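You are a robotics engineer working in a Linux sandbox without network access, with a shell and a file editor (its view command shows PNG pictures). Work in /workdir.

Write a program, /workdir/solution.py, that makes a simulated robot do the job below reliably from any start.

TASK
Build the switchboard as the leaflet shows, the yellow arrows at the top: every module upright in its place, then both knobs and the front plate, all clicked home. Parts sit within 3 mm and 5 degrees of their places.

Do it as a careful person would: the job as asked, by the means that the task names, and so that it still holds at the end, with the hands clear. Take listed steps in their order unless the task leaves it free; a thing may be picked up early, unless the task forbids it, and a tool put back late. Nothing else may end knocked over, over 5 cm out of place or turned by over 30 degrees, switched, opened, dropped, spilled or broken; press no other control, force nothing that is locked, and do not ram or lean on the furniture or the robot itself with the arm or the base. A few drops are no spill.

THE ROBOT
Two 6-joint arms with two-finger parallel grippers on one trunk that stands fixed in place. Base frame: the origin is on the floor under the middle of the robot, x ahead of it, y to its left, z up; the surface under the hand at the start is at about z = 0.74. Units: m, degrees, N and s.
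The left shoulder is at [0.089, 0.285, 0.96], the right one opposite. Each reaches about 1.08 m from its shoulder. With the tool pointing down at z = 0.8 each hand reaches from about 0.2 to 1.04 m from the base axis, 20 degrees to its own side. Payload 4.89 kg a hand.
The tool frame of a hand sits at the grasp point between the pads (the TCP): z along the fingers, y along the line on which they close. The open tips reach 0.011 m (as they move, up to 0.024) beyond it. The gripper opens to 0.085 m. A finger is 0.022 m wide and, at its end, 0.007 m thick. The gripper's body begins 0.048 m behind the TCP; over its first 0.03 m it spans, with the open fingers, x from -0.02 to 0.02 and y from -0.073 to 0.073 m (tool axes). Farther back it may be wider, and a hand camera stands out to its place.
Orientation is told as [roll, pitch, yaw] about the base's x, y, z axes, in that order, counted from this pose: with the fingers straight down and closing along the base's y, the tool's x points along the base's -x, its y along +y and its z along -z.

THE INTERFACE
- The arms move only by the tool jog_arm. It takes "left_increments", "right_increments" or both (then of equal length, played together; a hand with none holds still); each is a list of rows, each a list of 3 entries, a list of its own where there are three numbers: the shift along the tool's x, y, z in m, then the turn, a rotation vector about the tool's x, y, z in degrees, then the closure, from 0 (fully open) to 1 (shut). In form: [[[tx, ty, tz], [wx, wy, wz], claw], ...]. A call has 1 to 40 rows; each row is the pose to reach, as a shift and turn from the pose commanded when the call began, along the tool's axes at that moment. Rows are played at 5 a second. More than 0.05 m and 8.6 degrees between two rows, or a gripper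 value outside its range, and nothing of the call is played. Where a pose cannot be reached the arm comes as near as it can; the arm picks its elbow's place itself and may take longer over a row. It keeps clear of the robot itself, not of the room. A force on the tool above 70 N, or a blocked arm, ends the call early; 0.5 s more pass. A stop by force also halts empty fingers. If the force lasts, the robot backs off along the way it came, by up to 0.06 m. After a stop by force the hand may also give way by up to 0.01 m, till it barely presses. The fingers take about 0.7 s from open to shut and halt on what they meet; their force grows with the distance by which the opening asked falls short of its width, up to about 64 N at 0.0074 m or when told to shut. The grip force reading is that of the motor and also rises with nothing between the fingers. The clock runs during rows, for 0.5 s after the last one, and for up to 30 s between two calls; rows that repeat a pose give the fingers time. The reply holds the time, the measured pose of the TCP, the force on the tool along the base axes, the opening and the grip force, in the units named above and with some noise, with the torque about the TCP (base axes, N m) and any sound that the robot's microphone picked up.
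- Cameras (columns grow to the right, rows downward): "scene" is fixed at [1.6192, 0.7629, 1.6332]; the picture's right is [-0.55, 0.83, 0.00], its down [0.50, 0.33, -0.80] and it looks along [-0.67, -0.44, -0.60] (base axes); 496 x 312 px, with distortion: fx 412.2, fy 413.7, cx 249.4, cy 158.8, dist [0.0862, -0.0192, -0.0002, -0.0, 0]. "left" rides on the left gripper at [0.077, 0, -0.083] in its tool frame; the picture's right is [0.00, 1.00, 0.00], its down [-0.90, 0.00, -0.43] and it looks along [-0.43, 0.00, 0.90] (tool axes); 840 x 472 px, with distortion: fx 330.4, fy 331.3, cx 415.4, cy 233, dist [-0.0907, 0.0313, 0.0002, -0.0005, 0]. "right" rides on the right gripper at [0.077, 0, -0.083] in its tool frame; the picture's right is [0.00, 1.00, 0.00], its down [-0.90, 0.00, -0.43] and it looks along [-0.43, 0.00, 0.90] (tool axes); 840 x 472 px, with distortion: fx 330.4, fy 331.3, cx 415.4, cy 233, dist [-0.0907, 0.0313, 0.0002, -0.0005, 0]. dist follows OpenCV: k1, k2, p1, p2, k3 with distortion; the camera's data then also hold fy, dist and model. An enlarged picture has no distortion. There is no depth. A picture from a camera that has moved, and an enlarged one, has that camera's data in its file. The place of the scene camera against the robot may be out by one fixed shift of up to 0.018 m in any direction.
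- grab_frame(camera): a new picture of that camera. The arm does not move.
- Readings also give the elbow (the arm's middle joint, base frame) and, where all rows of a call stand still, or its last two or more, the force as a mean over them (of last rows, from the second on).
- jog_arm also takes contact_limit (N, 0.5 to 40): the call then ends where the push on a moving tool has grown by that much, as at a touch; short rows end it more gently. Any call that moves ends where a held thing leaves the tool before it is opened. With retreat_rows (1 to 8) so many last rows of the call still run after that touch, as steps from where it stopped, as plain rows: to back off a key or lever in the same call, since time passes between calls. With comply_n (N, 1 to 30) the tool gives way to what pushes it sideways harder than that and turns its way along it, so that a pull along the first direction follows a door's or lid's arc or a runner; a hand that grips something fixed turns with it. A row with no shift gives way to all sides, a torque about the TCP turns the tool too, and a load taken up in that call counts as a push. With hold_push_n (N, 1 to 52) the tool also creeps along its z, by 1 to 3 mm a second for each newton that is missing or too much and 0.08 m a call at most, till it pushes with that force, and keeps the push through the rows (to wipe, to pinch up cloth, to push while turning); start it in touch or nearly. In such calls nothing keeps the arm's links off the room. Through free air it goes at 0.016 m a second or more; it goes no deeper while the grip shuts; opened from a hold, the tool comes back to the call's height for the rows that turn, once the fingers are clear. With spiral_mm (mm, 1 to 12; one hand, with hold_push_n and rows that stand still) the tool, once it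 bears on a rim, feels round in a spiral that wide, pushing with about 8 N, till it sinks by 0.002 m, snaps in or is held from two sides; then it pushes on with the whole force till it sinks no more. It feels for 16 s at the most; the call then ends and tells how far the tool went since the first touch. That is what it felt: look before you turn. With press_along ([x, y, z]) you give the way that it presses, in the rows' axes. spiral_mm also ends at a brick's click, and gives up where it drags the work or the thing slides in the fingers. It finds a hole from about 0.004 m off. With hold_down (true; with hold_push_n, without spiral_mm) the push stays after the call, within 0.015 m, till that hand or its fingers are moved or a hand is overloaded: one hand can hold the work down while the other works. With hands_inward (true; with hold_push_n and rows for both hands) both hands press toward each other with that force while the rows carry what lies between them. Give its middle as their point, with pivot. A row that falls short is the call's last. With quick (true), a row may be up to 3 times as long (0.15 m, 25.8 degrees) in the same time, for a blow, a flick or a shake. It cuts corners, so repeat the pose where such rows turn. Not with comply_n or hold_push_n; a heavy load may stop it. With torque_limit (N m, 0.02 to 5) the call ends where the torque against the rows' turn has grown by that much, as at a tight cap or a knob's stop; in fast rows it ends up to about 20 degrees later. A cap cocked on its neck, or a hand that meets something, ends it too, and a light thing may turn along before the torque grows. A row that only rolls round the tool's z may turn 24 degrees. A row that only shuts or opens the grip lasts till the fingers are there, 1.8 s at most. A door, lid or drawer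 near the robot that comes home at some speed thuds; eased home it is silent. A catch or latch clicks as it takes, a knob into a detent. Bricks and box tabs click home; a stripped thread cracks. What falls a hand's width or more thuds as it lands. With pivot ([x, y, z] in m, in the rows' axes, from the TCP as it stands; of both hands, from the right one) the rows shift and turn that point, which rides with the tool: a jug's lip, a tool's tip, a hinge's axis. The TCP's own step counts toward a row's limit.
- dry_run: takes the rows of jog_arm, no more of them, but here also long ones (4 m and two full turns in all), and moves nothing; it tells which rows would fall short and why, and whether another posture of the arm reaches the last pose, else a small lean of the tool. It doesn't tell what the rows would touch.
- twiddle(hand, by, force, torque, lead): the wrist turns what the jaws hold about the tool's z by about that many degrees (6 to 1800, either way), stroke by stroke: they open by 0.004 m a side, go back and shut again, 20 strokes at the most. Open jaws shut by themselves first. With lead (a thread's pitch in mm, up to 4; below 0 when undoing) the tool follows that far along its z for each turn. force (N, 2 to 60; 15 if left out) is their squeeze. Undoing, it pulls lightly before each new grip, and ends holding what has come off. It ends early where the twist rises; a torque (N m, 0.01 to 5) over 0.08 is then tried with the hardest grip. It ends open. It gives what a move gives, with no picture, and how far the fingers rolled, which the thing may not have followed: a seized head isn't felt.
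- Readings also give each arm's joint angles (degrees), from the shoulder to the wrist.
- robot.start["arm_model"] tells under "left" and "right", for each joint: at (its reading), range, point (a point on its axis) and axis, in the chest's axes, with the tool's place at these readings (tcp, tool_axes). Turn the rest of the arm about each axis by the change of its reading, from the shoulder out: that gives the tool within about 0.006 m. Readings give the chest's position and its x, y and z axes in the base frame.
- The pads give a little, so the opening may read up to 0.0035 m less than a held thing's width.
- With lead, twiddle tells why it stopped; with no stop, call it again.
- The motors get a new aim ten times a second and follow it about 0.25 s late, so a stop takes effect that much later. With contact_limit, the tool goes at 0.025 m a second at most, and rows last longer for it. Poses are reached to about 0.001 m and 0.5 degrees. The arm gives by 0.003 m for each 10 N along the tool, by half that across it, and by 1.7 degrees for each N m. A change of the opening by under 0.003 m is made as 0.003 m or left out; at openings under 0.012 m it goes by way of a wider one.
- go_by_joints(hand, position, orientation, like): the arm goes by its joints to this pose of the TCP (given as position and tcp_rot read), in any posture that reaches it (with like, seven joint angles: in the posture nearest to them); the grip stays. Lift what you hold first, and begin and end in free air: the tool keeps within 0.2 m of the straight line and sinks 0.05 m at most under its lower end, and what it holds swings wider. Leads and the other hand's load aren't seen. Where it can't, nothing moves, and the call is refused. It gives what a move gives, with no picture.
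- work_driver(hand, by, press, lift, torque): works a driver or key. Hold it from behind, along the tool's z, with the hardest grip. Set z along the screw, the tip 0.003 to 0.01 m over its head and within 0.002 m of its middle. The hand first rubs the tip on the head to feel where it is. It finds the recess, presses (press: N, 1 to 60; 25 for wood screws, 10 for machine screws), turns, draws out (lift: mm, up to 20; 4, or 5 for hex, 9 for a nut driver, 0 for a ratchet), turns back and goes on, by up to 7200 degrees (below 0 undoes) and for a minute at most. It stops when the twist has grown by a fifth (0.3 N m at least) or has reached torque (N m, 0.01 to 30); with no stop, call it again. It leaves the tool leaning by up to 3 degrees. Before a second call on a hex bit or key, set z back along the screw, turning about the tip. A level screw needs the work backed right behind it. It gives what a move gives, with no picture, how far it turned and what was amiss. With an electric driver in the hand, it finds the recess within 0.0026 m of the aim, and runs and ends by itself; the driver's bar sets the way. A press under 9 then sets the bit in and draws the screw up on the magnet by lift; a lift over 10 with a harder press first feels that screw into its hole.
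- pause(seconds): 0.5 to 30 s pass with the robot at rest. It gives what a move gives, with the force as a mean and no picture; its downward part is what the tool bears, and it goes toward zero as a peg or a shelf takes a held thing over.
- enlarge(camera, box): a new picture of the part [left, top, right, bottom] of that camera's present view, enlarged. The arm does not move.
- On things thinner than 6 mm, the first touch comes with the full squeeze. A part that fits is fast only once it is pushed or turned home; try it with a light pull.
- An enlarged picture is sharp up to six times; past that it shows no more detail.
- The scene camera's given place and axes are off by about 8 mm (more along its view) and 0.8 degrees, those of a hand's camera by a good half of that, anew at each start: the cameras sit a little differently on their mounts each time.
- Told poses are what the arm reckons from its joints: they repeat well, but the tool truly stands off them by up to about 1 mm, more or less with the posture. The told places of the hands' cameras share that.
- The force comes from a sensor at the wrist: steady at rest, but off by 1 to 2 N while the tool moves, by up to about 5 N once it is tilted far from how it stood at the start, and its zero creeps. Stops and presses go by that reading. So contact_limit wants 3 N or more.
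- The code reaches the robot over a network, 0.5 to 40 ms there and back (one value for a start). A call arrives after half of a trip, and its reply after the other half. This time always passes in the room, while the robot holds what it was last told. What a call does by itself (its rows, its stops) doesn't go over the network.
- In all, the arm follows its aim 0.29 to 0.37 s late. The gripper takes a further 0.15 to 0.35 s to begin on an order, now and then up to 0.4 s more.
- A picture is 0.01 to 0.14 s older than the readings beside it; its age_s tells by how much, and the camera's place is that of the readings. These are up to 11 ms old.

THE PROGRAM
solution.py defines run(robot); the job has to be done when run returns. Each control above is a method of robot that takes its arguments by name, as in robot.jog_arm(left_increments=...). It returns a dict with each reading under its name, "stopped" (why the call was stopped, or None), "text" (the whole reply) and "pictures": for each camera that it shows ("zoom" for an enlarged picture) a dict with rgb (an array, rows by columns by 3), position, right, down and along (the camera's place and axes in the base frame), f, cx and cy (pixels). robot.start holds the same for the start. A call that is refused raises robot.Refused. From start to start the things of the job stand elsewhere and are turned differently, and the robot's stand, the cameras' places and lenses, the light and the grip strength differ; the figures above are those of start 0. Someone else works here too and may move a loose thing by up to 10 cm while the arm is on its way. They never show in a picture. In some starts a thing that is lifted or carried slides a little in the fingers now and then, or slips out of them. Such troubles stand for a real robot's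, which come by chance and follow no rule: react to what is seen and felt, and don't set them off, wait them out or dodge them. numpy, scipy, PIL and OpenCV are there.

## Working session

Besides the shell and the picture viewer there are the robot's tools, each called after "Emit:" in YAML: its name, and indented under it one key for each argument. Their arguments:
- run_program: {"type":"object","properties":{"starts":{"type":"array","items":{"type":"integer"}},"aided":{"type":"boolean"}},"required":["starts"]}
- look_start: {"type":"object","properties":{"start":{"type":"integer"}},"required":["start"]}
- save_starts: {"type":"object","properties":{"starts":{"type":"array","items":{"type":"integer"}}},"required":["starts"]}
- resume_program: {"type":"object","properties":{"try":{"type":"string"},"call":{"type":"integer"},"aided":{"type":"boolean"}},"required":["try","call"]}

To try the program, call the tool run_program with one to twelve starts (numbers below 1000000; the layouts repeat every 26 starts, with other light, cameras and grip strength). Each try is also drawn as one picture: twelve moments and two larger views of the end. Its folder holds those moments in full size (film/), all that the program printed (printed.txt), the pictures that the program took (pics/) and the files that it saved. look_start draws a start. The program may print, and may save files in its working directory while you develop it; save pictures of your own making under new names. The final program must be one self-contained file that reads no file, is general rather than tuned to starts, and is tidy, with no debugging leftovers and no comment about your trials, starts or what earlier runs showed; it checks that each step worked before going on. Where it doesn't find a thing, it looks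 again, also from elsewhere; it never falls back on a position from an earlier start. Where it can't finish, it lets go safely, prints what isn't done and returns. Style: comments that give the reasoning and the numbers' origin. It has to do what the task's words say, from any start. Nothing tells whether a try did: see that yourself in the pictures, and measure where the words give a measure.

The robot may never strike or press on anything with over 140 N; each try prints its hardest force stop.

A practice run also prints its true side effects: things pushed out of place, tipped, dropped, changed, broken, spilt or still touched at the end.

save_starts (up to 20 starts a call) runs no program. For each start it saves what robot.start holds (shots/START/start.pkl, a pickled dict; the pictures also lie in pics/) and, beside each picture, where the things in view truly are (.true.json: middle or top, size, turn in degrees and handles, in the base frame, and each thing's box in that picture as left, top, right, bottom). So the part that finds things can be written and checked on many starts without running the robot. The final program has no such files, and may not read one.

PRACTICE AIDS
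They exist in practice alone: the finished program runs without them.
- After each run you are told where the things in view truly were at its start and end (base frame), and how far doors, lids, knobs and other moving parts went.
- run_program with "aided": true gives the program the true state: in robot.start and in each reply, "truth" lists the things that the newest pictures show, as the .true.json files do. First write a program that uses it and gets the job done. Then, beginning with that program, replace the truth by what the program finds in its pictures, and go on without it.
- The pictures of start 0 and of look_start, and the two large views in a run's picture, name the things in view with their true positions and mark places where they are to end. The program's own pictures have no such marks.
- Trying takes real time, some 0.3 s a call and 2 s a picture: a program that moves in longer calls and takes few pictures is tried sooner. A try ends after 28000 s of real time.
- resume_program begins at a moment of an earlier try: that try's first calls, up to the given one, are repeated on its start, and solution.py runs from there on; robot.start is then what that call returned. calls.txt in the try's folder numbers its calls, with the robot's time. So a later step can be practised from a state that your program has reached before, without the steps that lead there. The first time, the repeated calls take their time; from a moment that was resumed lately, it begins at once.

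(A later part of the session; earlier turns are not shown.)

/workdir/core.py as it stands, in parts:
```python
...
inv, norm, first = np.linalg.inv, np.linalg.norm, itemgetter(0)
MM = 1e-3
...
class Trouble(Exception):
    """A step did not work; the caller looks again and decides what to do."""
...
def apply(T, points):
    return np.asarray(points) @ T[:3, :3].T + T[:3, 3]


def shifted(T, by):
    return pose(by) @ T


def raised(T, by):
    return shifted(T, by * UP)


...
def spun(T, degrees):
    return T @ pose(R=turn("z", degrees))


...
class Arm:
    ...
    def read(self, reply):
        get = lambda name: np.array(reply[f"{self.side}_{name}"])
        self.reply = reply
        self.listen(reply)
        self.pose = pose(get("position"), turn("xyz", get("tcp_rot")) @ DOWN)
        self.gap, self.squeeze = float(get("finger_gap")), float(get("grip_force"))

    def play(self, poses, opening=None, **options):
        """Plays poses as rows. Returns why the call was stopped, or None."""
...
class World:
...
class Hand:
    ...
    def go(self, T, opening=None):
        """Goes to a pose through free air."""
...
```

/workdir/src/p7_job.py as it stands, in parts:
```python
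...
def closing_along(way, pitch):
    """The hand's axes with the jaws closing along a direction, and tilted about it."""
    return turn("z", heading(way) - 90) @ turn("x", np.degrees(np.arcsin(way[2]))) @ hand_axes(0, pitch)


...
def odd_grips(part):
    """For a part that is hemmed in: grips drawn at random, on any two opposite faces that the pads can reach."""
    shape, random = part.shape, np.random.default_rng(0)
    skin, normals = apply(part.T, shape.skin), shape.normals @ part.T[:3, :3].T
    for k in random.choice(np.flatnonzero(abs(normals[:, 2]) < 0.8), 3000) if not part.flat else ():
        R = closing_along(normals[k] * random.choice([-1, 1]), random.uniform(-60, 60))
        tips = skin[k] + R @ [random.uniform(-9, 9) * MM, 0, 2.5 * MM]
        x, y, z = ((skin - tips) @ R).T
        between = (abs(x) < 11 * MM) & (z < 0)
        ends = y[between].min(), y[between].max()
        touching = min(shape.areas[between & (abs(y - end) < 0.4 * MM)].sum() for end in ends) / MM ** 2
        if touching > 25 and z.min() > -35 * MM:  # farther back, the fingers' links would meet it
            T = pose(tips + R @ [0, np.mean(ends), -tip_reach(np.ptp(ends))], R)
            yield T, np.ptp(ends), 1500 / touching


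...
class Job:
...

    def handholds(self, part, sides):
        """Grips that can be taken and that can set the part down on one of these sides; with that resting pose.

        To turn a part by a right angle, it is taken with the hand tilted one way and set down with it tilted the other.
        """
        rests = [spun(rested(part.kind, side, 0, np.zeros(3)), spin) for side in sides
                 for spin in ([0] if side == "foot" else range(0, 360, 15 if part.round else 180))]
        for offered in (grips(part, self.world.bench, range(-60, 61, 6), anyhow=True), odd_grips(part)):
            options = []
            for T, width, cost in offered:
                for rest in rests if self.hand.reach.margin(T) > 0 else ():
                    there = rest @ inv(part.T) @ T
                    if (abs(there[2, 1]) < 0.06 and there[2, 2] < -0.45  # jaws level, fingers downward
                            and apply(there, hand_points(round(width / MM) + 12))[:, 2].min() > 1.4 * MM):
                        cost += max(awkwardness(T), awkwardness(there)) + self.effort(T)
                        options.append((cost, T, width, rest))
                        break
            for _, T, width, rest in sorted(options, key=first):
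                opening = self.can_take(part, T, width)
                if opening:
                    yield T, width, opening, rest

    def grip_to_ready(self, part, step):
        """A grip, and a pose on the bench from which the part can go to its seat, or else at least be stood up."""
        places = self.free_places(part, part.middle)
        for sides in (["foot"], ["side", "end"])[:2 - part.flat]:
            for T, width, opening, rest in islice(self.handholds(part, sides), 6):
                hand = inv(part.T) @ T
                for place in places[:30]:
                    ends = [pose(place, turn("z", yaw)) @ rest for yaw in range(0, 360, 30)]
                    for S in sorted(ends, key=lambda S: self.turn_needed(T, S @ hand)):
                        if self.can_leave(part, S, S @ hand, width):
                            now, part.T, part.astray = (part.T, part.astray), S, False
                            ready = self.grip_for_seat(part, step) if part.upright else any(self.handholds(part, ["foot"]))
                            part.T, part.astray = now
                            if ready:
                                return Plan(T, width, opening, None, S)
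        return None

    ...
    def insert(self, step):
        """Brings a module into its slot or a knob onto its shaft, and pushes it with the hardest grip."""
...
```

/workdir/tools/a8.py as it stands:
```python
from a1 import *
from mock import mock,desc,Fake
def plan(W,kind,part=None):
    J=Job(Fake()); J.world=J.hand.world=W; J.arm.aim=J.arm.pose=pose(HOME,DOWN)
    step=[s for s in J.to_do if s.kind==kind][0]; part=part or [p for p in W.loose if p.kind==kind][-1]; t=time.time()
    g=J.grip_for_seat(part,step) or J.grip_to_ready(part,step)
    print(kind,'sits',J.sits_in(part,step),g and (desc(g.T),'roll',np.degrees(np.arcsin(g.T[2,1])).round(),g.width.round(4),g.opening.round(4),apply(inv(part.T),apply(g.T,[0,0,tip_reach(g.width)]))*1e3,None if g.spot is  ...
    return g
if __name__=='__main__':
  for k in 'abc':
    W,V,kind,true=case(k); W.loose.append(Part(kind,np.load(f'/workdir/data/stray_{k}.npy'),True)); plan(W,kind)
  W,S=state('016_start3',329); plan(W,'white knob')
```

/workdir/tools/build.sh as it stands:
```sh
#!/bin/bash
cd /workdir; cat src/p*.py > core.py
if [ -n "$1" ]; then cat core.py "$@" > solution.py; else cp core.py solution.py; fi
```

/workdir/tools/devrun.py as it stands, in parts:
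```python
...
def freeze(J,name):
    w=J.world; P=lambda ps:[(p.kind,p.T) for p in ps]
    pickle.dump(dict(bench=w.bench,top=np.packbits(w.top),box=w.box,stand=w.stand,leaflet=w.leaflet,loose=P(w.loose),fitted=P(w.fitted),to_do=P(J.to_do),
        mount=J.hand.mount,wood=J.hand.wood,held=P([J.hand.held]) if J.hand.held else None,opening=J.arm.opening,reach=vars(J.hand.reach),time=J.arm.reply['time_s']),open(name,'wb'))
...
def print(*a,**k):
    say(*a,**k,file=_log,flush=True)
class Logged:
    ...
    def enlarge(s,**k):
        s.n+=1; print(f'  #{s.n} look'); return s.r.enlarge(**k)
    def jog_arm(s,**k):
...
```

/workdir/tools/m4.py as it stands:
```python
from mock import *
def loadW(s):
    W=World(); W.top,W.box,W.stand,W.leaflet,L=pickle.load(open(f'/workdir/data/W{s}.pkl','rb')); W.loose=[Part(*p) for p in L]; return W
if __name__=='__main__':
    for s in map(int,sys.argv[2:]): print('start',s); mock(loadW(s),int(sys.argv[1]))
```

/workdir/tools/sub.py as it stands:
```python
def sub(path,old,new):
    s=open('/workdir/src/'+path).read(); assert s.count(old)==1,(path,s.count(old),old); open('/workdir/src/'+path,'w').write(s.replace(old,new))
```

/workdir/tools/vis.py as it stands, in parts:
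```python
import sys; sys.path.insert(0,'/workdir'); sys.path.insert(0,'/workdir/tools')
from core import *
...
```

```bash
cd /workdir && cat > /tmp/e.py <<'EOF'
import sys; sys.path.insert(0,'/workdir/tools')
from sub import sub
sub('p7_job.py','''< 0.8), 3000) if not part.flat else ():
        R = closing_along(normals[k] * random.choice([-1, 1]), random.uniform(-60, 60))
        tips = skin[k] + R @ [random.uniform(-9, 9) * MM, 0, 2.5 * MM]
''','''< 0.8), 6000) if not part.flat else ():
        R = closing_along(normals[k] * random.choice([-1, 1]), random.normal(0, 25))
        tips = skin[k] + R @ [random.choice([-8, -4, 0, 4, 8]) * MM, 0, 2.5 * MM]
''')
sub('p7_job.py','''    def handholds(self, part, sides):''','''    def handholds(self, part, sides, odd=True):''')
sub('p7_job.py','''anyhow=True), odd_grips(part)):''','''anyhow=True), odd_grips(part))[:1 + odd]:''')
sub('p7_job.py','''any(self.handholds(part, ["foot"]))''','''any(self.handholds(part, ["foot"], False))''')
EOF
python3 /tmp/e.py; tools/build.sh; cd tools; python3 a8.py | tail -2; python3 m4.py 0 1 2 3 4 5 6 7 8 9 10 11 12 | grep -v 'put \|seat front\|take white\|take black\|rows'; cat > /workdir/tools/drops.py <<'EOF'

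DROP_KINDS={'fan regulator':1,'dimmer':1,'five-pin insert':1,'light switch':0.08,'two-way switch':0.08,'charger':0.15,'power switch':0.1,'bell push':0.1,'white knob':0.15,'black knob':0.15,'front plate':0.0}
_lower=Job.lower_onto
def lower_onto(J,seat):
    hand,load=J.hand,J.hand.held
    if not hasattr(J,'rng'): J.rng=np.random.default_rng(int(J.world.box[0,3]*1e7)); J.dropped=set()
    r=J.rng; n=len(J.to_do)
    if n not in J.dropped:
        J.dropped.add(n)
        if r.random()<DROP_KINDS[load.kind]:
            S=J.world.box@seat; low=0.053 if not (load.flat or load.round) else 0.04
            if r.random()<0.4: S=shifted(spun(S,r.normal(0,4)),[*r.normal(0,0.005,2),low])
            else:
                p=apply(J.world.box,[r.uniform(-0.09,0.07),r.uniform(-0.09,0.09),0])
                S=spun(S,r.normal(0,20)); S[:2,3]=(p[:2]+S[:2,3]*0.3)/1.3; S=raised(S,low)
            try: hand.go(S@inv(load.T))
            except Trouble: return _lower(J,seat)
            J.arm.play([J.arm.aim],J.arm.gap+0.012); hand.held=None; J.arm.play([J.arm.aim])
            raise Trouble(f'TEST DROP {load.kind}')
    return _lower(J,seat)
Job.lower_onto=lower_onto
EOF
cat >> /workdir/tools/devrun.py <<'EOF'
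_recover=Job.recover
def recover(J,thorough):
    if J.is_set_up: freeze(J,f'r_{J.robot.n}.pkl')
    _recover(J,thorough)
Job.recover=recover
_astray=World.find_astray
def find_astray(W,kind,views,spot):
    for t in getattr(Logged,'truth',None) or []:
        if kind.split()[0] in t['name'] and kind.split()[-1] in t['name'] and norm(np.array(t['centre'])-spot)<0.2: print('true',kind,t['centre'],t['yaw'],t['tilt'])
    _astray(W,kind,views,spot)
World.find_astray=find_astray
EOF
cd /workdir; python3 - <<'EOF'
s=open('/workdir/tools/devrun.py').read()
s=s.replace("s.n+=1; print(f'  #{s.n} look'); return s.r.enlarge(**k)","s.n+=1; print(f'  #{s.n} look'); a=s.r.enlarge(**k); Logged.truth=a.get('truth'); return a")
s=s.replace("P=lambda ps:[(p.kind,p.T) for p in ps]","P=lambda ps:[(p.kind,p.T,p.astray) for p in ps]")
open('/workdir/tools/devrun.py','w').write(s)
EOF
python3 -c "
import json;d=json.load(open('/workdir/shots/0/pics/000_left.true.json'));print(list(d), d['things'][0])"
```

```text
dimmer sits False ('[0.891 0.314 0.826 yaw 121 pitch 23]', 'roll', np.float64(28.0), np.float64(0.0446), np.float64(0.0516), array([ 4.629,  0.   , 21.859]), (array([0.74, 0.19, 0.74]), array([0., 0., 1.]))) 2.7
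white knob sits False ('[0.967 0.226 0.767 yaw 9 pitch -6]', 'roll', np.float64(1.0), np.float64(0.0278), np.float64(0.0398), array([9.168, 1.654, 3.785]), (array([0.804, 0.094, 0.74 ]), array([0., 0., 1.]))) 2.6
start 1
   seat two-way switch [0.920 0.022 0.810 yaw -170 pitch 20]
   press two-way switch [0.930 0.023 0.828 yaw 10 pitch -20]
   seat light switch [0.901 0.018 0.811 yaw -170 pitch 10]
   press light switch [0.912 0.020 0.827 yaw 10 pitch -10]
   seat light switch [0.879 0.014 0.811 yaw 10 pitch -10]
   press light switch [0.889 0.016 0.827 yaw 10 pitch -10]
   seat fan regulator [0.901 0.085 0.811 yaw 10 pitch -10]
   press fan regulator [0.911 0.087 0.827 yaw 10 pitch -10]
   seat white knob [0.902 0.083 0.827 yaw -140 pitch 10]
   press white knob [0.911 0.087 0.845 yaw 10 pitch -10]
   seat black knob [0.809 0.073 0.826 yaw -20 pitch -20]
   take front plate [1.084 0.131 0.769] [1.077 0.164 0.791 yaw 0 pitch -42] margin 3 ('off', array([-0.008, -0.033,  0.009]))
   take front plate [0.612 0.222 0.744] [0.612 0.255 0.767 yaw 0 pitch 0] margin 41 ('off', array([ 0.   , -0.033,  0.003]))
start 2
   seat white knob [0.845 0.196 0.827 yaw 18 pitch -10]
   seat black knob [0.756 0.192 0.827 yaw 18 pitch -10]
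   take front plate [1.084 0.131 0.769] [1.077 0.164 0.791 yaw -0 pitch -42] margin 3 ('off', array([0.008, 0.033, 0.009]))
   take front plate [0.548 0.03  0.744] [0.548 -0.003 0.767 yaw 0 pitch 0] margin 54 ('off', array([ 0.   , -0.033,  0.003]))
start 3
   slow charger 7.6
   seat white knob [0.846 0.211 0.827 yaw -1 pitch -10]
   seat black knob [0.756 0.213 0.827 yaw -1 pitch -10]
   take front plate [1.085 0.131 0.769] [1.066 0.164 0.791 yaw 0 pitch -42] margin 12 ('off', array([ 0.004, -0.033,  0.009]))
   take front plate [0.58  0.03  0.744] [0.609 0.047 0.767 yaw -60 pitch 0] margin 57 ('off', array([-0.   , -0.033,  0.003]))
start 4
   seat black knob [0.768 0.231 0.826 yaw 2 pitch -20]
   take front plate [1.086 0.181 0.768] [1.078 0.214 0.791 yaw -0 pitch -42] margin 13 ('off', array([0.008, 0.033, 0.009]))
   take front plate [0.516 0.19  0.744] [0.533 0.161 0.767 yaw 30 pitch 0] margin 35 ('off', array([ 0.   , -0.033,  0.003]))
start 5
   slow charger 3.4
   take front plate [1.028 0.506 0.769] [1.007 0.531 0.792 yaw -135 pitch 18] margin 17 ('off', array([-0.01 , -0.033,  0.005]))
   take front plate [0.708 0.03  0.744] [0.692 0.059 0.767 yaw -150 pitch 0] margin 42 ('off', array([ 0.   , -0.033,  0.003]))
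start 6
   seat two-way switch [0.882 0.027 0.810 yaw 9 pitch -10]
   press two-way switch [0.892 0.029 0.826 yaw 9 pitch -10]
   seat white knob [0.860 0.090 0.826 yaw 24 pitch -10]
   take front plate [1.084 0.13  0.768] [1.074 0.163 0.790 yaw 0 pitch -48] margin 12 ('off', array([0.007, 0.033, 0.01 ]))
   take front plate [0.548 0.222 0.744] [0.515 0.222 0.767 yaw 90 pitch 0] margin 27 ('off', array([0.   , 0.033, 0.003]))
start 7
   seat two-way switch [0.855 -0.022 0.811 yaw -2 pitch -10]
   press two-way switch [0.865 -0.022 0.827 yaw -2 pitch -10]
   seat black knob [0.752 0.050 0.826 yaw -17 pitch -20]
   take front plate [1.085 0.129 0.769] [1.074 0.162 0.790 yaw 0 pitch -48] margin 12 ('off', array([0.007, 0.033, 0.01 ]))
   take front plate [0.548 0.19  0.744] [0.532 0.219 0.767 yaw 30 pitch 0] margin 30 ('off', array([0.   , 0.033, 0.003]))
start 8
   slow light switch 3.9
   seat white knob [0.881 0.181 0.827 yaw 5 pitch -10]
   take front plate [1.084 0.18  0.768] [1.076 0.213 0.791 yaw 0 pitch -42] margin 14 ('off', array([0.008, 0.033, 0.009]))
   take front plate [0.548 0.254 0.744] [0.565 0.225 0.767 yaw 30 pitch 0] margin 35 ('off', array([ 0.   , -0.033,  0.003]))
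start 9
   slow bell push 3.1
   seat white knob [0.884 0.250 0.827 yaw 1 pitch -10]
   seat black knob [0.791 0.248 0.827 yaw 1 pitch -20]
   take front plate [1.086 0.181 0.769] [1.078 0.214 0.792 yaw 0 pitch -42] margin 13 ('off', array([0.008, 0.033, 0.009]))
   take front plate [0.548 0.19  0.744] [0.548 0.157 0.767 yaw 0 pitch 0] margin 37 ('off', array([ 0.   , -0.033,  0.003]))
start 10
   seat five-pin insert [0.927 0.118 0.811 yaw 96 pitch 10]
   press five-pin insert [0.928 0.108 0.827 yaw -84 pitch -10]
   seat power switch [0.923 0.152 0.811 yaw -84 pitch -10]
   slow charger 3.2
   seat white knob [0.855 0.111 0.826 yaw 156 pitch 20]
   seat black knob [0.849 0.199 0.827 yaw 156 pitch 10]
   take front plate [1.086 0.13  0.769] [1.047 0.163 0.793 yaw -0 pitch -30] margin 6 ('off', array([-0.026,  0.033,  0.007]))
   take front plate [0.612 0.03  0.744] [0.612 -0.003 0.767 yaw 0 pitch 0] margin 57 ('off', array([ 0.   , -0.033,  0.003]))
start 11
   slow light switch 4.8
   seat black knob [0.873 0.302 0.827 yaw 146 pitch 10]
   take front plate [1.029 0.506 0.769] [1.007 0.531 0.792 yaw 45 pitch -18] margin 17 ('off', array([-0.01 , -0.033,  0.005]))
   take front plate [0.676 0.126 0.744] [0.647 0.143 0.767 yaw 60 pitch 0] margin 54 ('off', array([-0.   , -0.033,  0.003]))
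start 12
   slow light switch 3.9
   slow charger 3.1
   seat white knob [0.911 0.248 0.827 yaw -1 pitch -20]
   take front plate [1.086 0.13  0.77 ] [1.043 0.097 0.792 yaw -0 pitch -42] margin 12 ('off', array([-0.028, -0.033,  0.009]))
   take front plate [0.612 0.094 0.744] [0.612 0.061 0.767 yaw 0 pitch 0] margin 56 ('off', array([ 0.   , -0.033,  0.003]))
['time_s', 'things'] {'name': 'switchboard box', 'centre': [0.863, 0.237, 0.763], 'size': [0.172, 0.208, 0.046], 'yaw': 179.0, 'tilt': 0, 'foot_top_z': [0.74, 0.786], 'box': [204, 309, 381, 427]}
```

```bash
cd /workdir; ls; wc -l src/*.py tools/devrun.py tools/drops.py; cat tools/build.sh; cat src/p1_base.py src/p2_shapes.py
```

```text
core.py
data
log.txt
pics
runs
shots
solution.py
src
src_old
start0
tools
view
   82 src/p1_base.py
  224 src/p2_shapes.py
  296 src/p3_vision.py
  154 src/p4_arm.py
  285 src/p5_world.py
  187 src/p6_hand.py
  523 src/p7_job.py
   55 tools/devrun.py
   21 tools/drops.py
 1827 total
#!/bin/bash
cd /workdir; cat src/p*.py > core.py
if [ -n "$1" ]; then cat core.py "$@" > solution.py; else cp core.py solution.py; fi
from collections import Counter, namedtuple
from copy import copy
from functools import lru_cache
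from itertools import islice, product
from operator import itemgetter

import cv2
import numpy as np
from scipy.ndimage import gaussian_filter
from scipy.spatial import ConvexHull
from scipy.spatial.transform import Rotation

inv, norm, first = np.linalg.inv, np.linalg.norm, itemgetter(0)
MM = 1e-3
X, Y, UP = np.eye(3)


class Trouble(Exception):
    """A step did not work; the caller looks again and decides what to do."""


# ---------------------------------------------------------------- geometry

def turn(axis, degrees):
    return Rotation.from_euler(axis, degrees, degrees=True).as_matrix()


def pose(p=(0, 0, 0), R=None):
    T = np.eye(4)
    T[:3, 3] = p
    if R is not None:
        T[:3, :3] = R
    return T


def twist(x):
    """The pose for a shift (m) and a rotation vector (rad)."""
    return pose(x[:3], Rotation.from_rotvec(x[3:]).as_matrix())


def apply(T, points):
    return np.asarray(points) @ T[:3, :3].T + T[:3, 3]


def shifted(T, by):
    return pose(by) @ T


def raised(T, by):
    return shifted(T, by * UP)


def backed(T, by):
    return T @ pose([0, 0, -by])


def spun(T, degrees):
    return T @ pose(R=turn("z", degrees))


def heading(v):
    return np.degrees(np.arctan2(v[1], v[0]))


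def wrap(degrees):
    return (degrees + 180) % 360 - 180


def angle_between(A, B):
    return np.degrees(Rotation.from_matrix(A[:3, :3].T @ B[:3, :3]).magnitude())


DOWN = np.diag([-1.0, 1.0, -1.0])  # the tool's axes at roll = pitch = yaw = 0


def hand_axes(yaw, pitch=0.0):
    """Jaws level. A pitch above 0 lifts the camera's side of the hand."""
    return turn("z", yaw) @ turn("y", pitch) @ DOWN


def hand_yaw(T):
    return wrap(heading(T[:3, 1]) - 90)


# ---------------------------------------------------------------- shapes
# All sizes are in mm, measured in close pictures of the parts.

def oblong(x0, x1, y0, y1, z):
    return np.array([[x0, y0, z], [x1, y0, z], [x1, y1, z], [x0, y1, z]], float)


def centred(w, h, z, x=0.0, y=0.0):
    return oblong(x - w / 2, x + w / 2, y - h / 2, y + h / 2, z)


def disc(r, z, x=0.0, y=0.0, n=10):
    a = 2 * np.pi * np.arange(n) / n
    r = r * 2 / (1 + np.cos(np.pi / n))  # so that the sides straddle the true circle
    return np.column_stack([x + r * np.cos(a), y + r * np.sin(a), np.full(n, z)])


def block(x0, x1, y0, y1, z0, z1, paint=None):
    return oblong(x0, x1, y0, y1, z0), oblong(x0, x1, y0, y1, z1), paint


def unit_normal(face):
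    n = np.cross(face, np.roll(face, -1, 0)).sum(0)
    return n / norm(n)


def within(face, points):
    """Which points, seen along the normal of a convex face, lie inside it."""
    inward = np.cross(unit_normal(face), np.roll(face, -1, 0) - face)
    return (((points[:, None] - face) * inward).sum(2) >= 0).all(1)


def scatter(face, spacing):
    """Points spread over a convex face, and the area that each stands for."""
    n = unit_normal(face)
    u = (face[1] - face[0]) / norm(face[1] - face[0])
    axes = np.array([u, np.cross(n, u)])
    flat = (face - face[0]) @ axes.T
    low, size = flat.min(0), np.ptp(flat, axis=0)
    counts = np.maximum(1, np.round(size / spacing)).astype(int)
    grid = np.stack(np.meshgrid(*[(np.arange(k) + 0.5) / k for k in counts]), -1).reshape(-1, 2)
    points = face[0] + (low + grid * size) @ axes
    return points[within(face, points)], size.prod() / counts.prod()


class Shape:
    """Convex solids (lower outline, upper outline, paint) and flat marks (outline, paint).

    It keeps points on its skin, to compare colours, and points on its edges, to fit a pose.
    Of a flat thing, given with its outlines, only the top counts.
    """

    def __init__(self, solids, marks=(), spacing=None, outlines=None):
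        faces, self.hulls, lines = [], [], []
        planes = np.zeros((len(solids), max(len(s[0]) for s in solids) + 2, 4))
        planes[..., 3] = -1
        for k, (low, high, paint) in enumerate(solids):
            low, high, n = low * MM, high * MM, len(low)
            own = [low[::-1], high] + [np.array([low[i - 1], low[i], high[i], high[i - 1]]) for i in range(n)]
            planes[k, :n + 2] = [[*unit_normal(f), -unit_normal(f) @ f[0]] for f in own]
            faces += [(f, paint) for f in own]
            self.hulls.append(np.vstack([low, high]))
            lines += [(ring[i - 1], ring[i]) for ring in (low, high) for i in range(n)]
            lines += list(zip(low, high)) if n == 4 else []
        self.planes, self.corners = planes, np.vstack(self.hulls)
        self.low, self.high = self.corners.min(0), self.corners.max(0)
        self.middle = (self.low + self.high) / 2
        marks = [(outline * MM, paint) for outline, paint in marks]
        self.faces = faces + marks
        if spacing:
            rings = [m[0] for m in marks]
            if outlines is not None:
                faces = [(face, paint) for face, paint in faces if unit_normal(face)[2] > 0.9]
                lines, rings = [], rings + [o * MM for o in outlines]
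            self.cover(faces, marks, spacing * MM)
            self.trace(lines + [(ring[i - 1], ring[i]) for ring in rings for i in range(len(ring))], spacing * MM)

    def depth(self, points):
        """How far outside the shape each point is (below 0 inside); near corners a little too small."""
        return (points @ self.planes[..., :3].transpose(0, 2, 1) + self.planes[:, None, :, 3]).max(2).min(0)

    def cover(self, faces, marks, spacing):
        rows = []
        for k, (face, paint) in enumerate(faces + marks):
            is_mark, n = k >= len(faces), unit_normal(face)
            points, area = scatter(face, spacing / 2 if is_mark else spacing)
            keep = self.depth(points + 0.2 * MM * n) > 0
            for mark, _ in [] if is_mark else marks:
                keep &= ~(within(mark, points) & (abs((points - mark[0]) @ unit_normal(mark)) < MM))
            rows += [(p, n, area, PAINTS[paint], is_mark) for p in points[keep]]
        self.skin, self.normals, self.areas, self.paints, self.marked = map(np.array, zip(*rows))
        self.order = np.argsort(np.arange(len(rows)) * 0.618034 % 1)  # any first few are evenly spread

    def trace(self, lines, spacing):
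        rows = {}
        for a, b in lines:
            n = max(1, round(norm(b - a) / spacing))
            for t in (np.arange(n) + 0.5) / n:
                rows[tuple(np.round(a + t * (b - a), 6))] = (b - a) / norm(b - a)
        self.rim, self.rim_along = np.array(list(rows)), np.array(list(rows.values()))

    def resting(self, down):
        """The turn that lays the shape on the side toward `down`, and how high its middle then is."""
        hull = ConvexHull(self.corners - self.middle).equations
        *normal, offset = hull[np.argmax(hull[:, :3] @ down / -hull[:, 3])]
        return Rotation.align_vectors([-UP], [normal])[0].as_matrix(), -offset

    def hides(self, points, eye):
        """Which points lie behind the shape for an eye; all in the shape's own frame."""
        normals, offsets = self.planes[..., :3], self.planes[..., 3]
        at_point = points @ normals.transpose(0, 2, 1) + offsets[:, None] + 0.05 * MM
        at_eye = (normals @ eye + offsets)[:, None] + 0.05 * MM
        cross = at_point / np.where(at_point == at_eye, 1e-12, at_point - at_eye)
        enter = np.where(at_point > 0, np.where(at_eye > 0, 2, cross), 0).max(2)
        leave = np.where((at_point <= 0) & (at_eye > 0), cross, 1).min(2)
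        return (enter < leave).any(0)


class Group:
    """(shape, pose) pairs that move as one; enough of a Shape to fit its edges."""

    def __init__(self, members):
        self.members, self.middle = members, members[0][0].middle
        self.rim = np.vstack([apply(T, shape.rim) for shape, T in members])
        self.rim_along = np.vstack([shape.rim_along @ T[:3, :3].T for shape, T in members])

    def hides(self, points, eye):
        hidden = np.zeros(len(points), bool)
        for shape, T in self.members:
            hidden[~hidden] = shape.hides(apply(inv(T), points[~hidden]), apply(inv(T), eye))
        return hidden


# Colours of faces that look up, in a picture scaled so that the bench's wood has the colour WOOD.
WOOD = np.array([165.0, 136.0, 92.0])
PAINTS = {"white": (230, 225, 201), "grey": (144, 144, 135), "dark": (74, 74, 70), "black": (68, 67, 62),
          "yellow": (216, 175, 39), "red": (175, 66, 58), "blue": (77, 108, 162), "green": (86, 184, 76),
          "steel": (178, 178, 170), "box": (96, 96, 92), "label": (228, 198, 95), "brown": (104, 81, 61),
          "paper": (190, 185, 167), "print": (76, 62, 49)}

PITCH, ROW_PITCH = 22.5, 66.0  # of the box's slots along a row, and of its rows
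LENGTH, NECK, FACE = 44.6, 22.0, 32.0  # a module's length; heights of its head's underside and face
BOX_TOP, KNOB_HEIGHT, SHAFT_TOP, PLATE_THICK = 46.0, 16.0, 44.0, 8.0


def module_shape(units, paint, extra=(), marks=()):
    """A head on one or two dark bodies with tapered feet. It stands on z = 0, its top end toward +y."""
    solids = []
    for x in (np.arange(units) - (units - 1) / 2) * PITCH:
        solids += [(centred(14.2, 35.8, 0, x), centred(18.6, 40.2, 4.5, x), "dark"),
                   (centred(18.6, 40.2, 4.5, x), centred(18.6, 40.2, NECK, x), "dark")]
    width = units * PITCH - 0.6
    solids.append((centred(width, LENGTH, NECK), centred(width, LENGTH, FACE), paint))
    return Shape(solids + list(extra), marks, spacing=2.2)


def switch_shape(paint, mark):
    top = centred(18.2, 38.2, FACE + 0.9)
    top[:2, 2] = FACE + 3.0  # the rocker stands out farther at the lower end
    flag = centred(10, 4, FACE + 1.5, y=13.5)
    return module_shape(1, paint, [(centred(18.2, 38.2, FACE), top, paint)], [(flag, mark)])


def dial_shape(paint, mark, dots):
    marks = [(disc(1.65, FACE, 18 * np.cos(a), 18 * np.sin(a), 6), mark)
             for a in np.radians(np.linspace(-30, 210, dots))]
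    marks.append((np.array([[-9, -19.5, FACE], [9, -19.5, FACE], [9, -15, FACE]]), mark))
    return module_shape(2, paint, [(disc(3, FACE, n=8), disc(2.8, SHAFT_TOP, n=8), "steel")], marks)


def knob_shape(radius, paint):
    ring = lambda r, z: disc(r, z, n=20)
    bevel = KNOB_HEIGHT - 1.5
    return Shape([(ring(radius - 0.3, 0), ring(radius, bevel), paint),
                  (ring(radius, bevel), ring(radius - 1.5, KNOB_HEIGHT), paint)], spacing=2.2)


def frame_shape(size, window, thickness, edges_at, paint, marks=()):
    """A slab with three windows, one for each row; its edges are plain to see at the given heights."""
    (w, h), (a, b) = np.array(size) / 2, np.array(window) / 2
    ys = [-h, -ROW_PITCH - b, -ROW_PITCH + b, -b, b, ROW_PITCH - b, ROW_PITCH + b, h]
    solids = [block(-a, a, y0, y1, 0, thickness, paint) for y0, y1 in zip(ys[::2], ys[1::2])]
    solids += [block(-w, -a, -h, h, 0, thickness, paint), block(a, w, -h, h, 0, thickness, paint)]
    outlines = [centred(*size, z) for z in edges_at]
    outlines += [centred(*window, z, y=k * ROW_PITCH) for z in edges_at for k in (-1, 0, 1)]
    return Shape(solids, marks, spacing=5, outlines=outlines)


def leaflet_shape():
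    """The board in its own plane, with the dark pictures of the finished switchboard."""
    quad = lambda *corners: np.pad(np.array(corners, float), [(0, 0), (0, 1)])
    marks = [(oblong(107, 194, 12, 115, 0), "print"), (quad((5, 43), (77, 30), (96, 102), (23, 115)), "print"),
             (quad((-92, 37), (-27, 25), (-9, 91), (-75, 102)), "print"),
             (quad((-195, 155), (-125, 143), (-107, 222), (-177, 234)), "box")]
    shape = Shape([block(-210, 210, 0, 300, -4, 0, "paper")], marks, spacing=12, outlines=[])
    outline = oblong(-210, 210, 0, 300, 0) * MM
    shape.trace([(outline[i - 1], outline[i]) for i in range(4)], 8 * MM)
    return shape


SHAPES = {
    "light switch": switch_shape("white", "red"),
    "two-way switch": switch_shape("grey", "red"),
    "bell push": switch_shape("yellow", "black"),
    "power switch": switch_shape("red", "white"),
    "charger": module_shape(1, "black", marks=[(centred(7.4, 12.2, FACE, y=y), "steel") for y in (-6.8, 9.8)]
                            + [(disc(1.9, FACE, y=-17.5, n=6), "green")]),
    "five-pin insert": module_shape(2, "white", marks=[
        (disc(r, FACE, x, y, 8), "black")
        for r, x, y in [(4.4, 0, 12.3), (2.4, -10.3, 0), (2.4, 10.3, 0), (3.2, -9.6, -10), (3.2, 9.6, -10)]]),
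    "fan regulator": dial_shape("blue", "white", 5),
    "dimmer": dial_shape("grey", "black", 11),
    "white knob": knob_shape(14, "white"),
    "black knob": knob_shape(12, "black"),
    "front plate": frame_shape((191.6, 227.8), (136.9, 46.9), PLATE_THICK, (0, PLATE_THICK), "brown"),
}
PLATE, DIVIDER = SHAPES["front plate"], ROW_PITCH - 46.9  # the width of the plate's bars between two windows
BOX = frame_shape((171.8, 207.8), (132.1, 41.1), BOX_TOP, (BOX_TOP,), "box",
                  [(centred(60, 13, BOX_TOP, y=95.5), "label")])
LEAFLET = leaflet_shape()
LEAFLET_REST = pose([0, 0, 4 * MM], turn("x", 60))  # it leans back on its stand
BATTENS = 24.5  # the height of the battens on which the plate waits
```

```bash
cd /workdir; cat tools/devrun.py tools/drops.py; cat tools/rs.py
```

```text
import pickle, base64, time, traceback
np.set_printoptions(precision=4,suppress=True,linewidth=200)
def draw(view,things,name):
    im=view.rgb.copy()
    for shape,T in things:
        P=apply(T,shape.rim); s=view.clear(P,things)
        for u,v in view.project(P[s]): cv2.circle(im,(int(round(u*16)),int(round(v*16))),16,(0,255,0),-1,cv2.LINE_AA,4)
    cv2.imwrite(name,im[...,::-1])
def freeze(J,name):
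    w=J.world; P=lambda ps:[(p.kind,p.T,p.astray) for p in ps]
    pickle.dump(dict(bench=w.bench,top=np.packbits(w.top),box=w.box,stand=w.stand,leaflet=w.leaflet,loose=P(w.loose),fitted=P(w.fitted),to_do=P(J.to_do),
        mount=J.hand.mount,wood=J.hand.wood,held=P([J.hand.held]) if J.hand.held else None,opening=J.arm.opening,reach=vars(J.hand.reach),time=J.arm.reply['time_s']),open(name,'wb'))
def thaw(robot,S):
    Reach.__init__=lambda s,start: vars(s).update(S['reach'])
    J=Job(robot); w=J.world; P=lambda ps:[Part(*p) for p in ps]
    w.bench,w.box,w.stand,w.leaflet=S['bench'],S['box'],S['stand'],S['leaflet']
    w.top=np.unpackbits(S['top'])[:w.top.size].reshape(w.top.shape)>0
    steps=leaflet_steps(); n=len(S['fitted']); m=len(S['to_do'])
    w.loose,w.fitted,J.to_do=P(S['loose']),steps[:n],steps[len(steps)-m:]
    J.hand.mount,J.hand.wood,J.arm.opening=S['mount'],S['wood'],S['opening']
    J.hand.held=P(S['held'])[0] if S['held'] else None
    J.is_set_up=True
    return J
_log=open('log.txt','w')
say=print
def print(*a,**k):
    say(*a,**k,file=_log,flush=True)
class Logged:
    def __init__(s,r,n=0): s.r=r; s.start=r.start; s.n=n
    def enlarge(s,**k):
        s.n+=1; print(f'  #{s.n} look'); a=s.r.enlarge(**k); Logged.truth=a.get('truth'); return a
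    def jog_arm(s,**k):
        s.n+=1; a=s.r.jog_arm(**k); rows=k.get('left_increments') or []
        t=[l[:160] for l in a['text'].split('\n') if not l.startswith(('left','right','chest','time'))]
        print(f'  #{s.n}',a['time_s'],len(rows),np.round(rows[-1][0],4) if rows else '',{x:y for x,y in k.items() if 'incre' not in x and x!='press_along'} or '',a['left_position'],a['left_tcp_rot'],'F',a['left_contact_force'],a['left_wrist_torque'],a['left_finger_gap'],a['left_grip_force'],*t)
        return a
Job.note=lambda J: freeze(J,f's{17-len(J.to_do)}_{J.robot.n}.pkl')
_run=run
def run(robot):
    try: _run(Logged(robot))
    except Exception:
        print(traceback.format_exc()); raise
_recover=Job.recover
def recover(J,thorough):
    if J.is_set_up: freeze(J,f'r_{J.robot.n}.pkl')
    _recover(J,thorough)
Job.recover=recover
_astray=World.find_astray
def find_astray(W,kind,views,spot):
    for t in getattr(Logged,'truth',None) or []:
        if kind.split()[0] in t['name'] and kind.split()[-1] in t['name'] and norm(np.array(t['centre'])-spot)<0.2: print('true',kind,t['centre'],t['yaw'],t['tilt'])
    _astray(W,kind,views,spot)
World.find_astray=find_astray

DROP_KINDS={'fan regulator':1,'dimmer':1,'five-pin insert':1,'light switch':0.08,'two-way switch':0.08,'charger':0.15,'power switch':0.1,'bell push':0.1,'white knob':0.15,'black knob':0.15,'front plate':0.0}
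_lower=Job.lower_onto
def lower_onto(J,seat):
    hand,load=J.hand,J.hand.held
    if not hasattr(J,'rng'): J.rng=np.random.default_rng(int(J.world.box[0,3]*1e7)); J.dropped=set()
    r=J.rng; n=len(J.to_do)
    if n not in J.dropped:
        J.dropped.add(n)
        if r.random()<DROP_KINDS[load.kind]:
            S=J.world.box@seat; low=0.053 if not (load.flat or load.round) else 0.04
            if r.random()<0.4: S=shifted(spun(S,r.normal(0,4)),[*r.normal(0,0.005,2),low])
            else:
                p=apply(J.world.box,[r.uniform(-0.09,0.07),r.uniform(-0.09,0.09),0])
                S=spun(S,r.normal(0,20)); S[:2,3]=(p[:2]+S[:2,3]*0.3)/1.3; S=raised(S,low)
            try: hand.go(S@inv(load.T))
            except Trouble: return _lower(J,seat)
            J.arm.play([J.arm.aim],J.arm.gap+0.012); hand.held=None; J.arm.play([J.arm.aim])
            raise Trouble(f'TEST DROP {load.kind}')
    return _lower(J,seat)
Job.lower_onto=lower_onto
"""short summary of run folders: python3 tools/rs.py 016"""
import sys,glob,re
for d in sorted(sum([glob.glob(f'/workdir/runs/{a}*') for a in sys.argv[1:]],[]),key=lambda d:(d.split('_')[0],int(d.split('start')[-1]))):
    try: L=open(d+'/log.txt').read().splitlines()
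    except OSError: print(d,'no log'); continue
    step='setup'; n=0; t=0; out=[]; call=0; snaps=0; thuds=0
    for l in L:
        if l.startswith('  #'):
            w=l.split(); call=w[0]
            if w[1]!='look': t=float(w[1])
            snaps+='snap' in l; 
            if 'heard' in l and 'snap' not in l: out.append(f'   {call} {step}: '+l[l.index('heard'):][:60])
        elif l.startswith('=='): n+=1; step=f'{n}.{l[3:]}'
        elif l.startswith(('Trouble','astray','Not done','Traceback','The switch')) or l.startswith('press at') and n<17 or 'Error' in l or 'Refused' in l: out.append(f'   {call} {step}: {l[:130]}')
    print(d.split('/')[-1],f't={t:.0f} calls={call} snaps={snaps}'); print('\n'.join(out))
```

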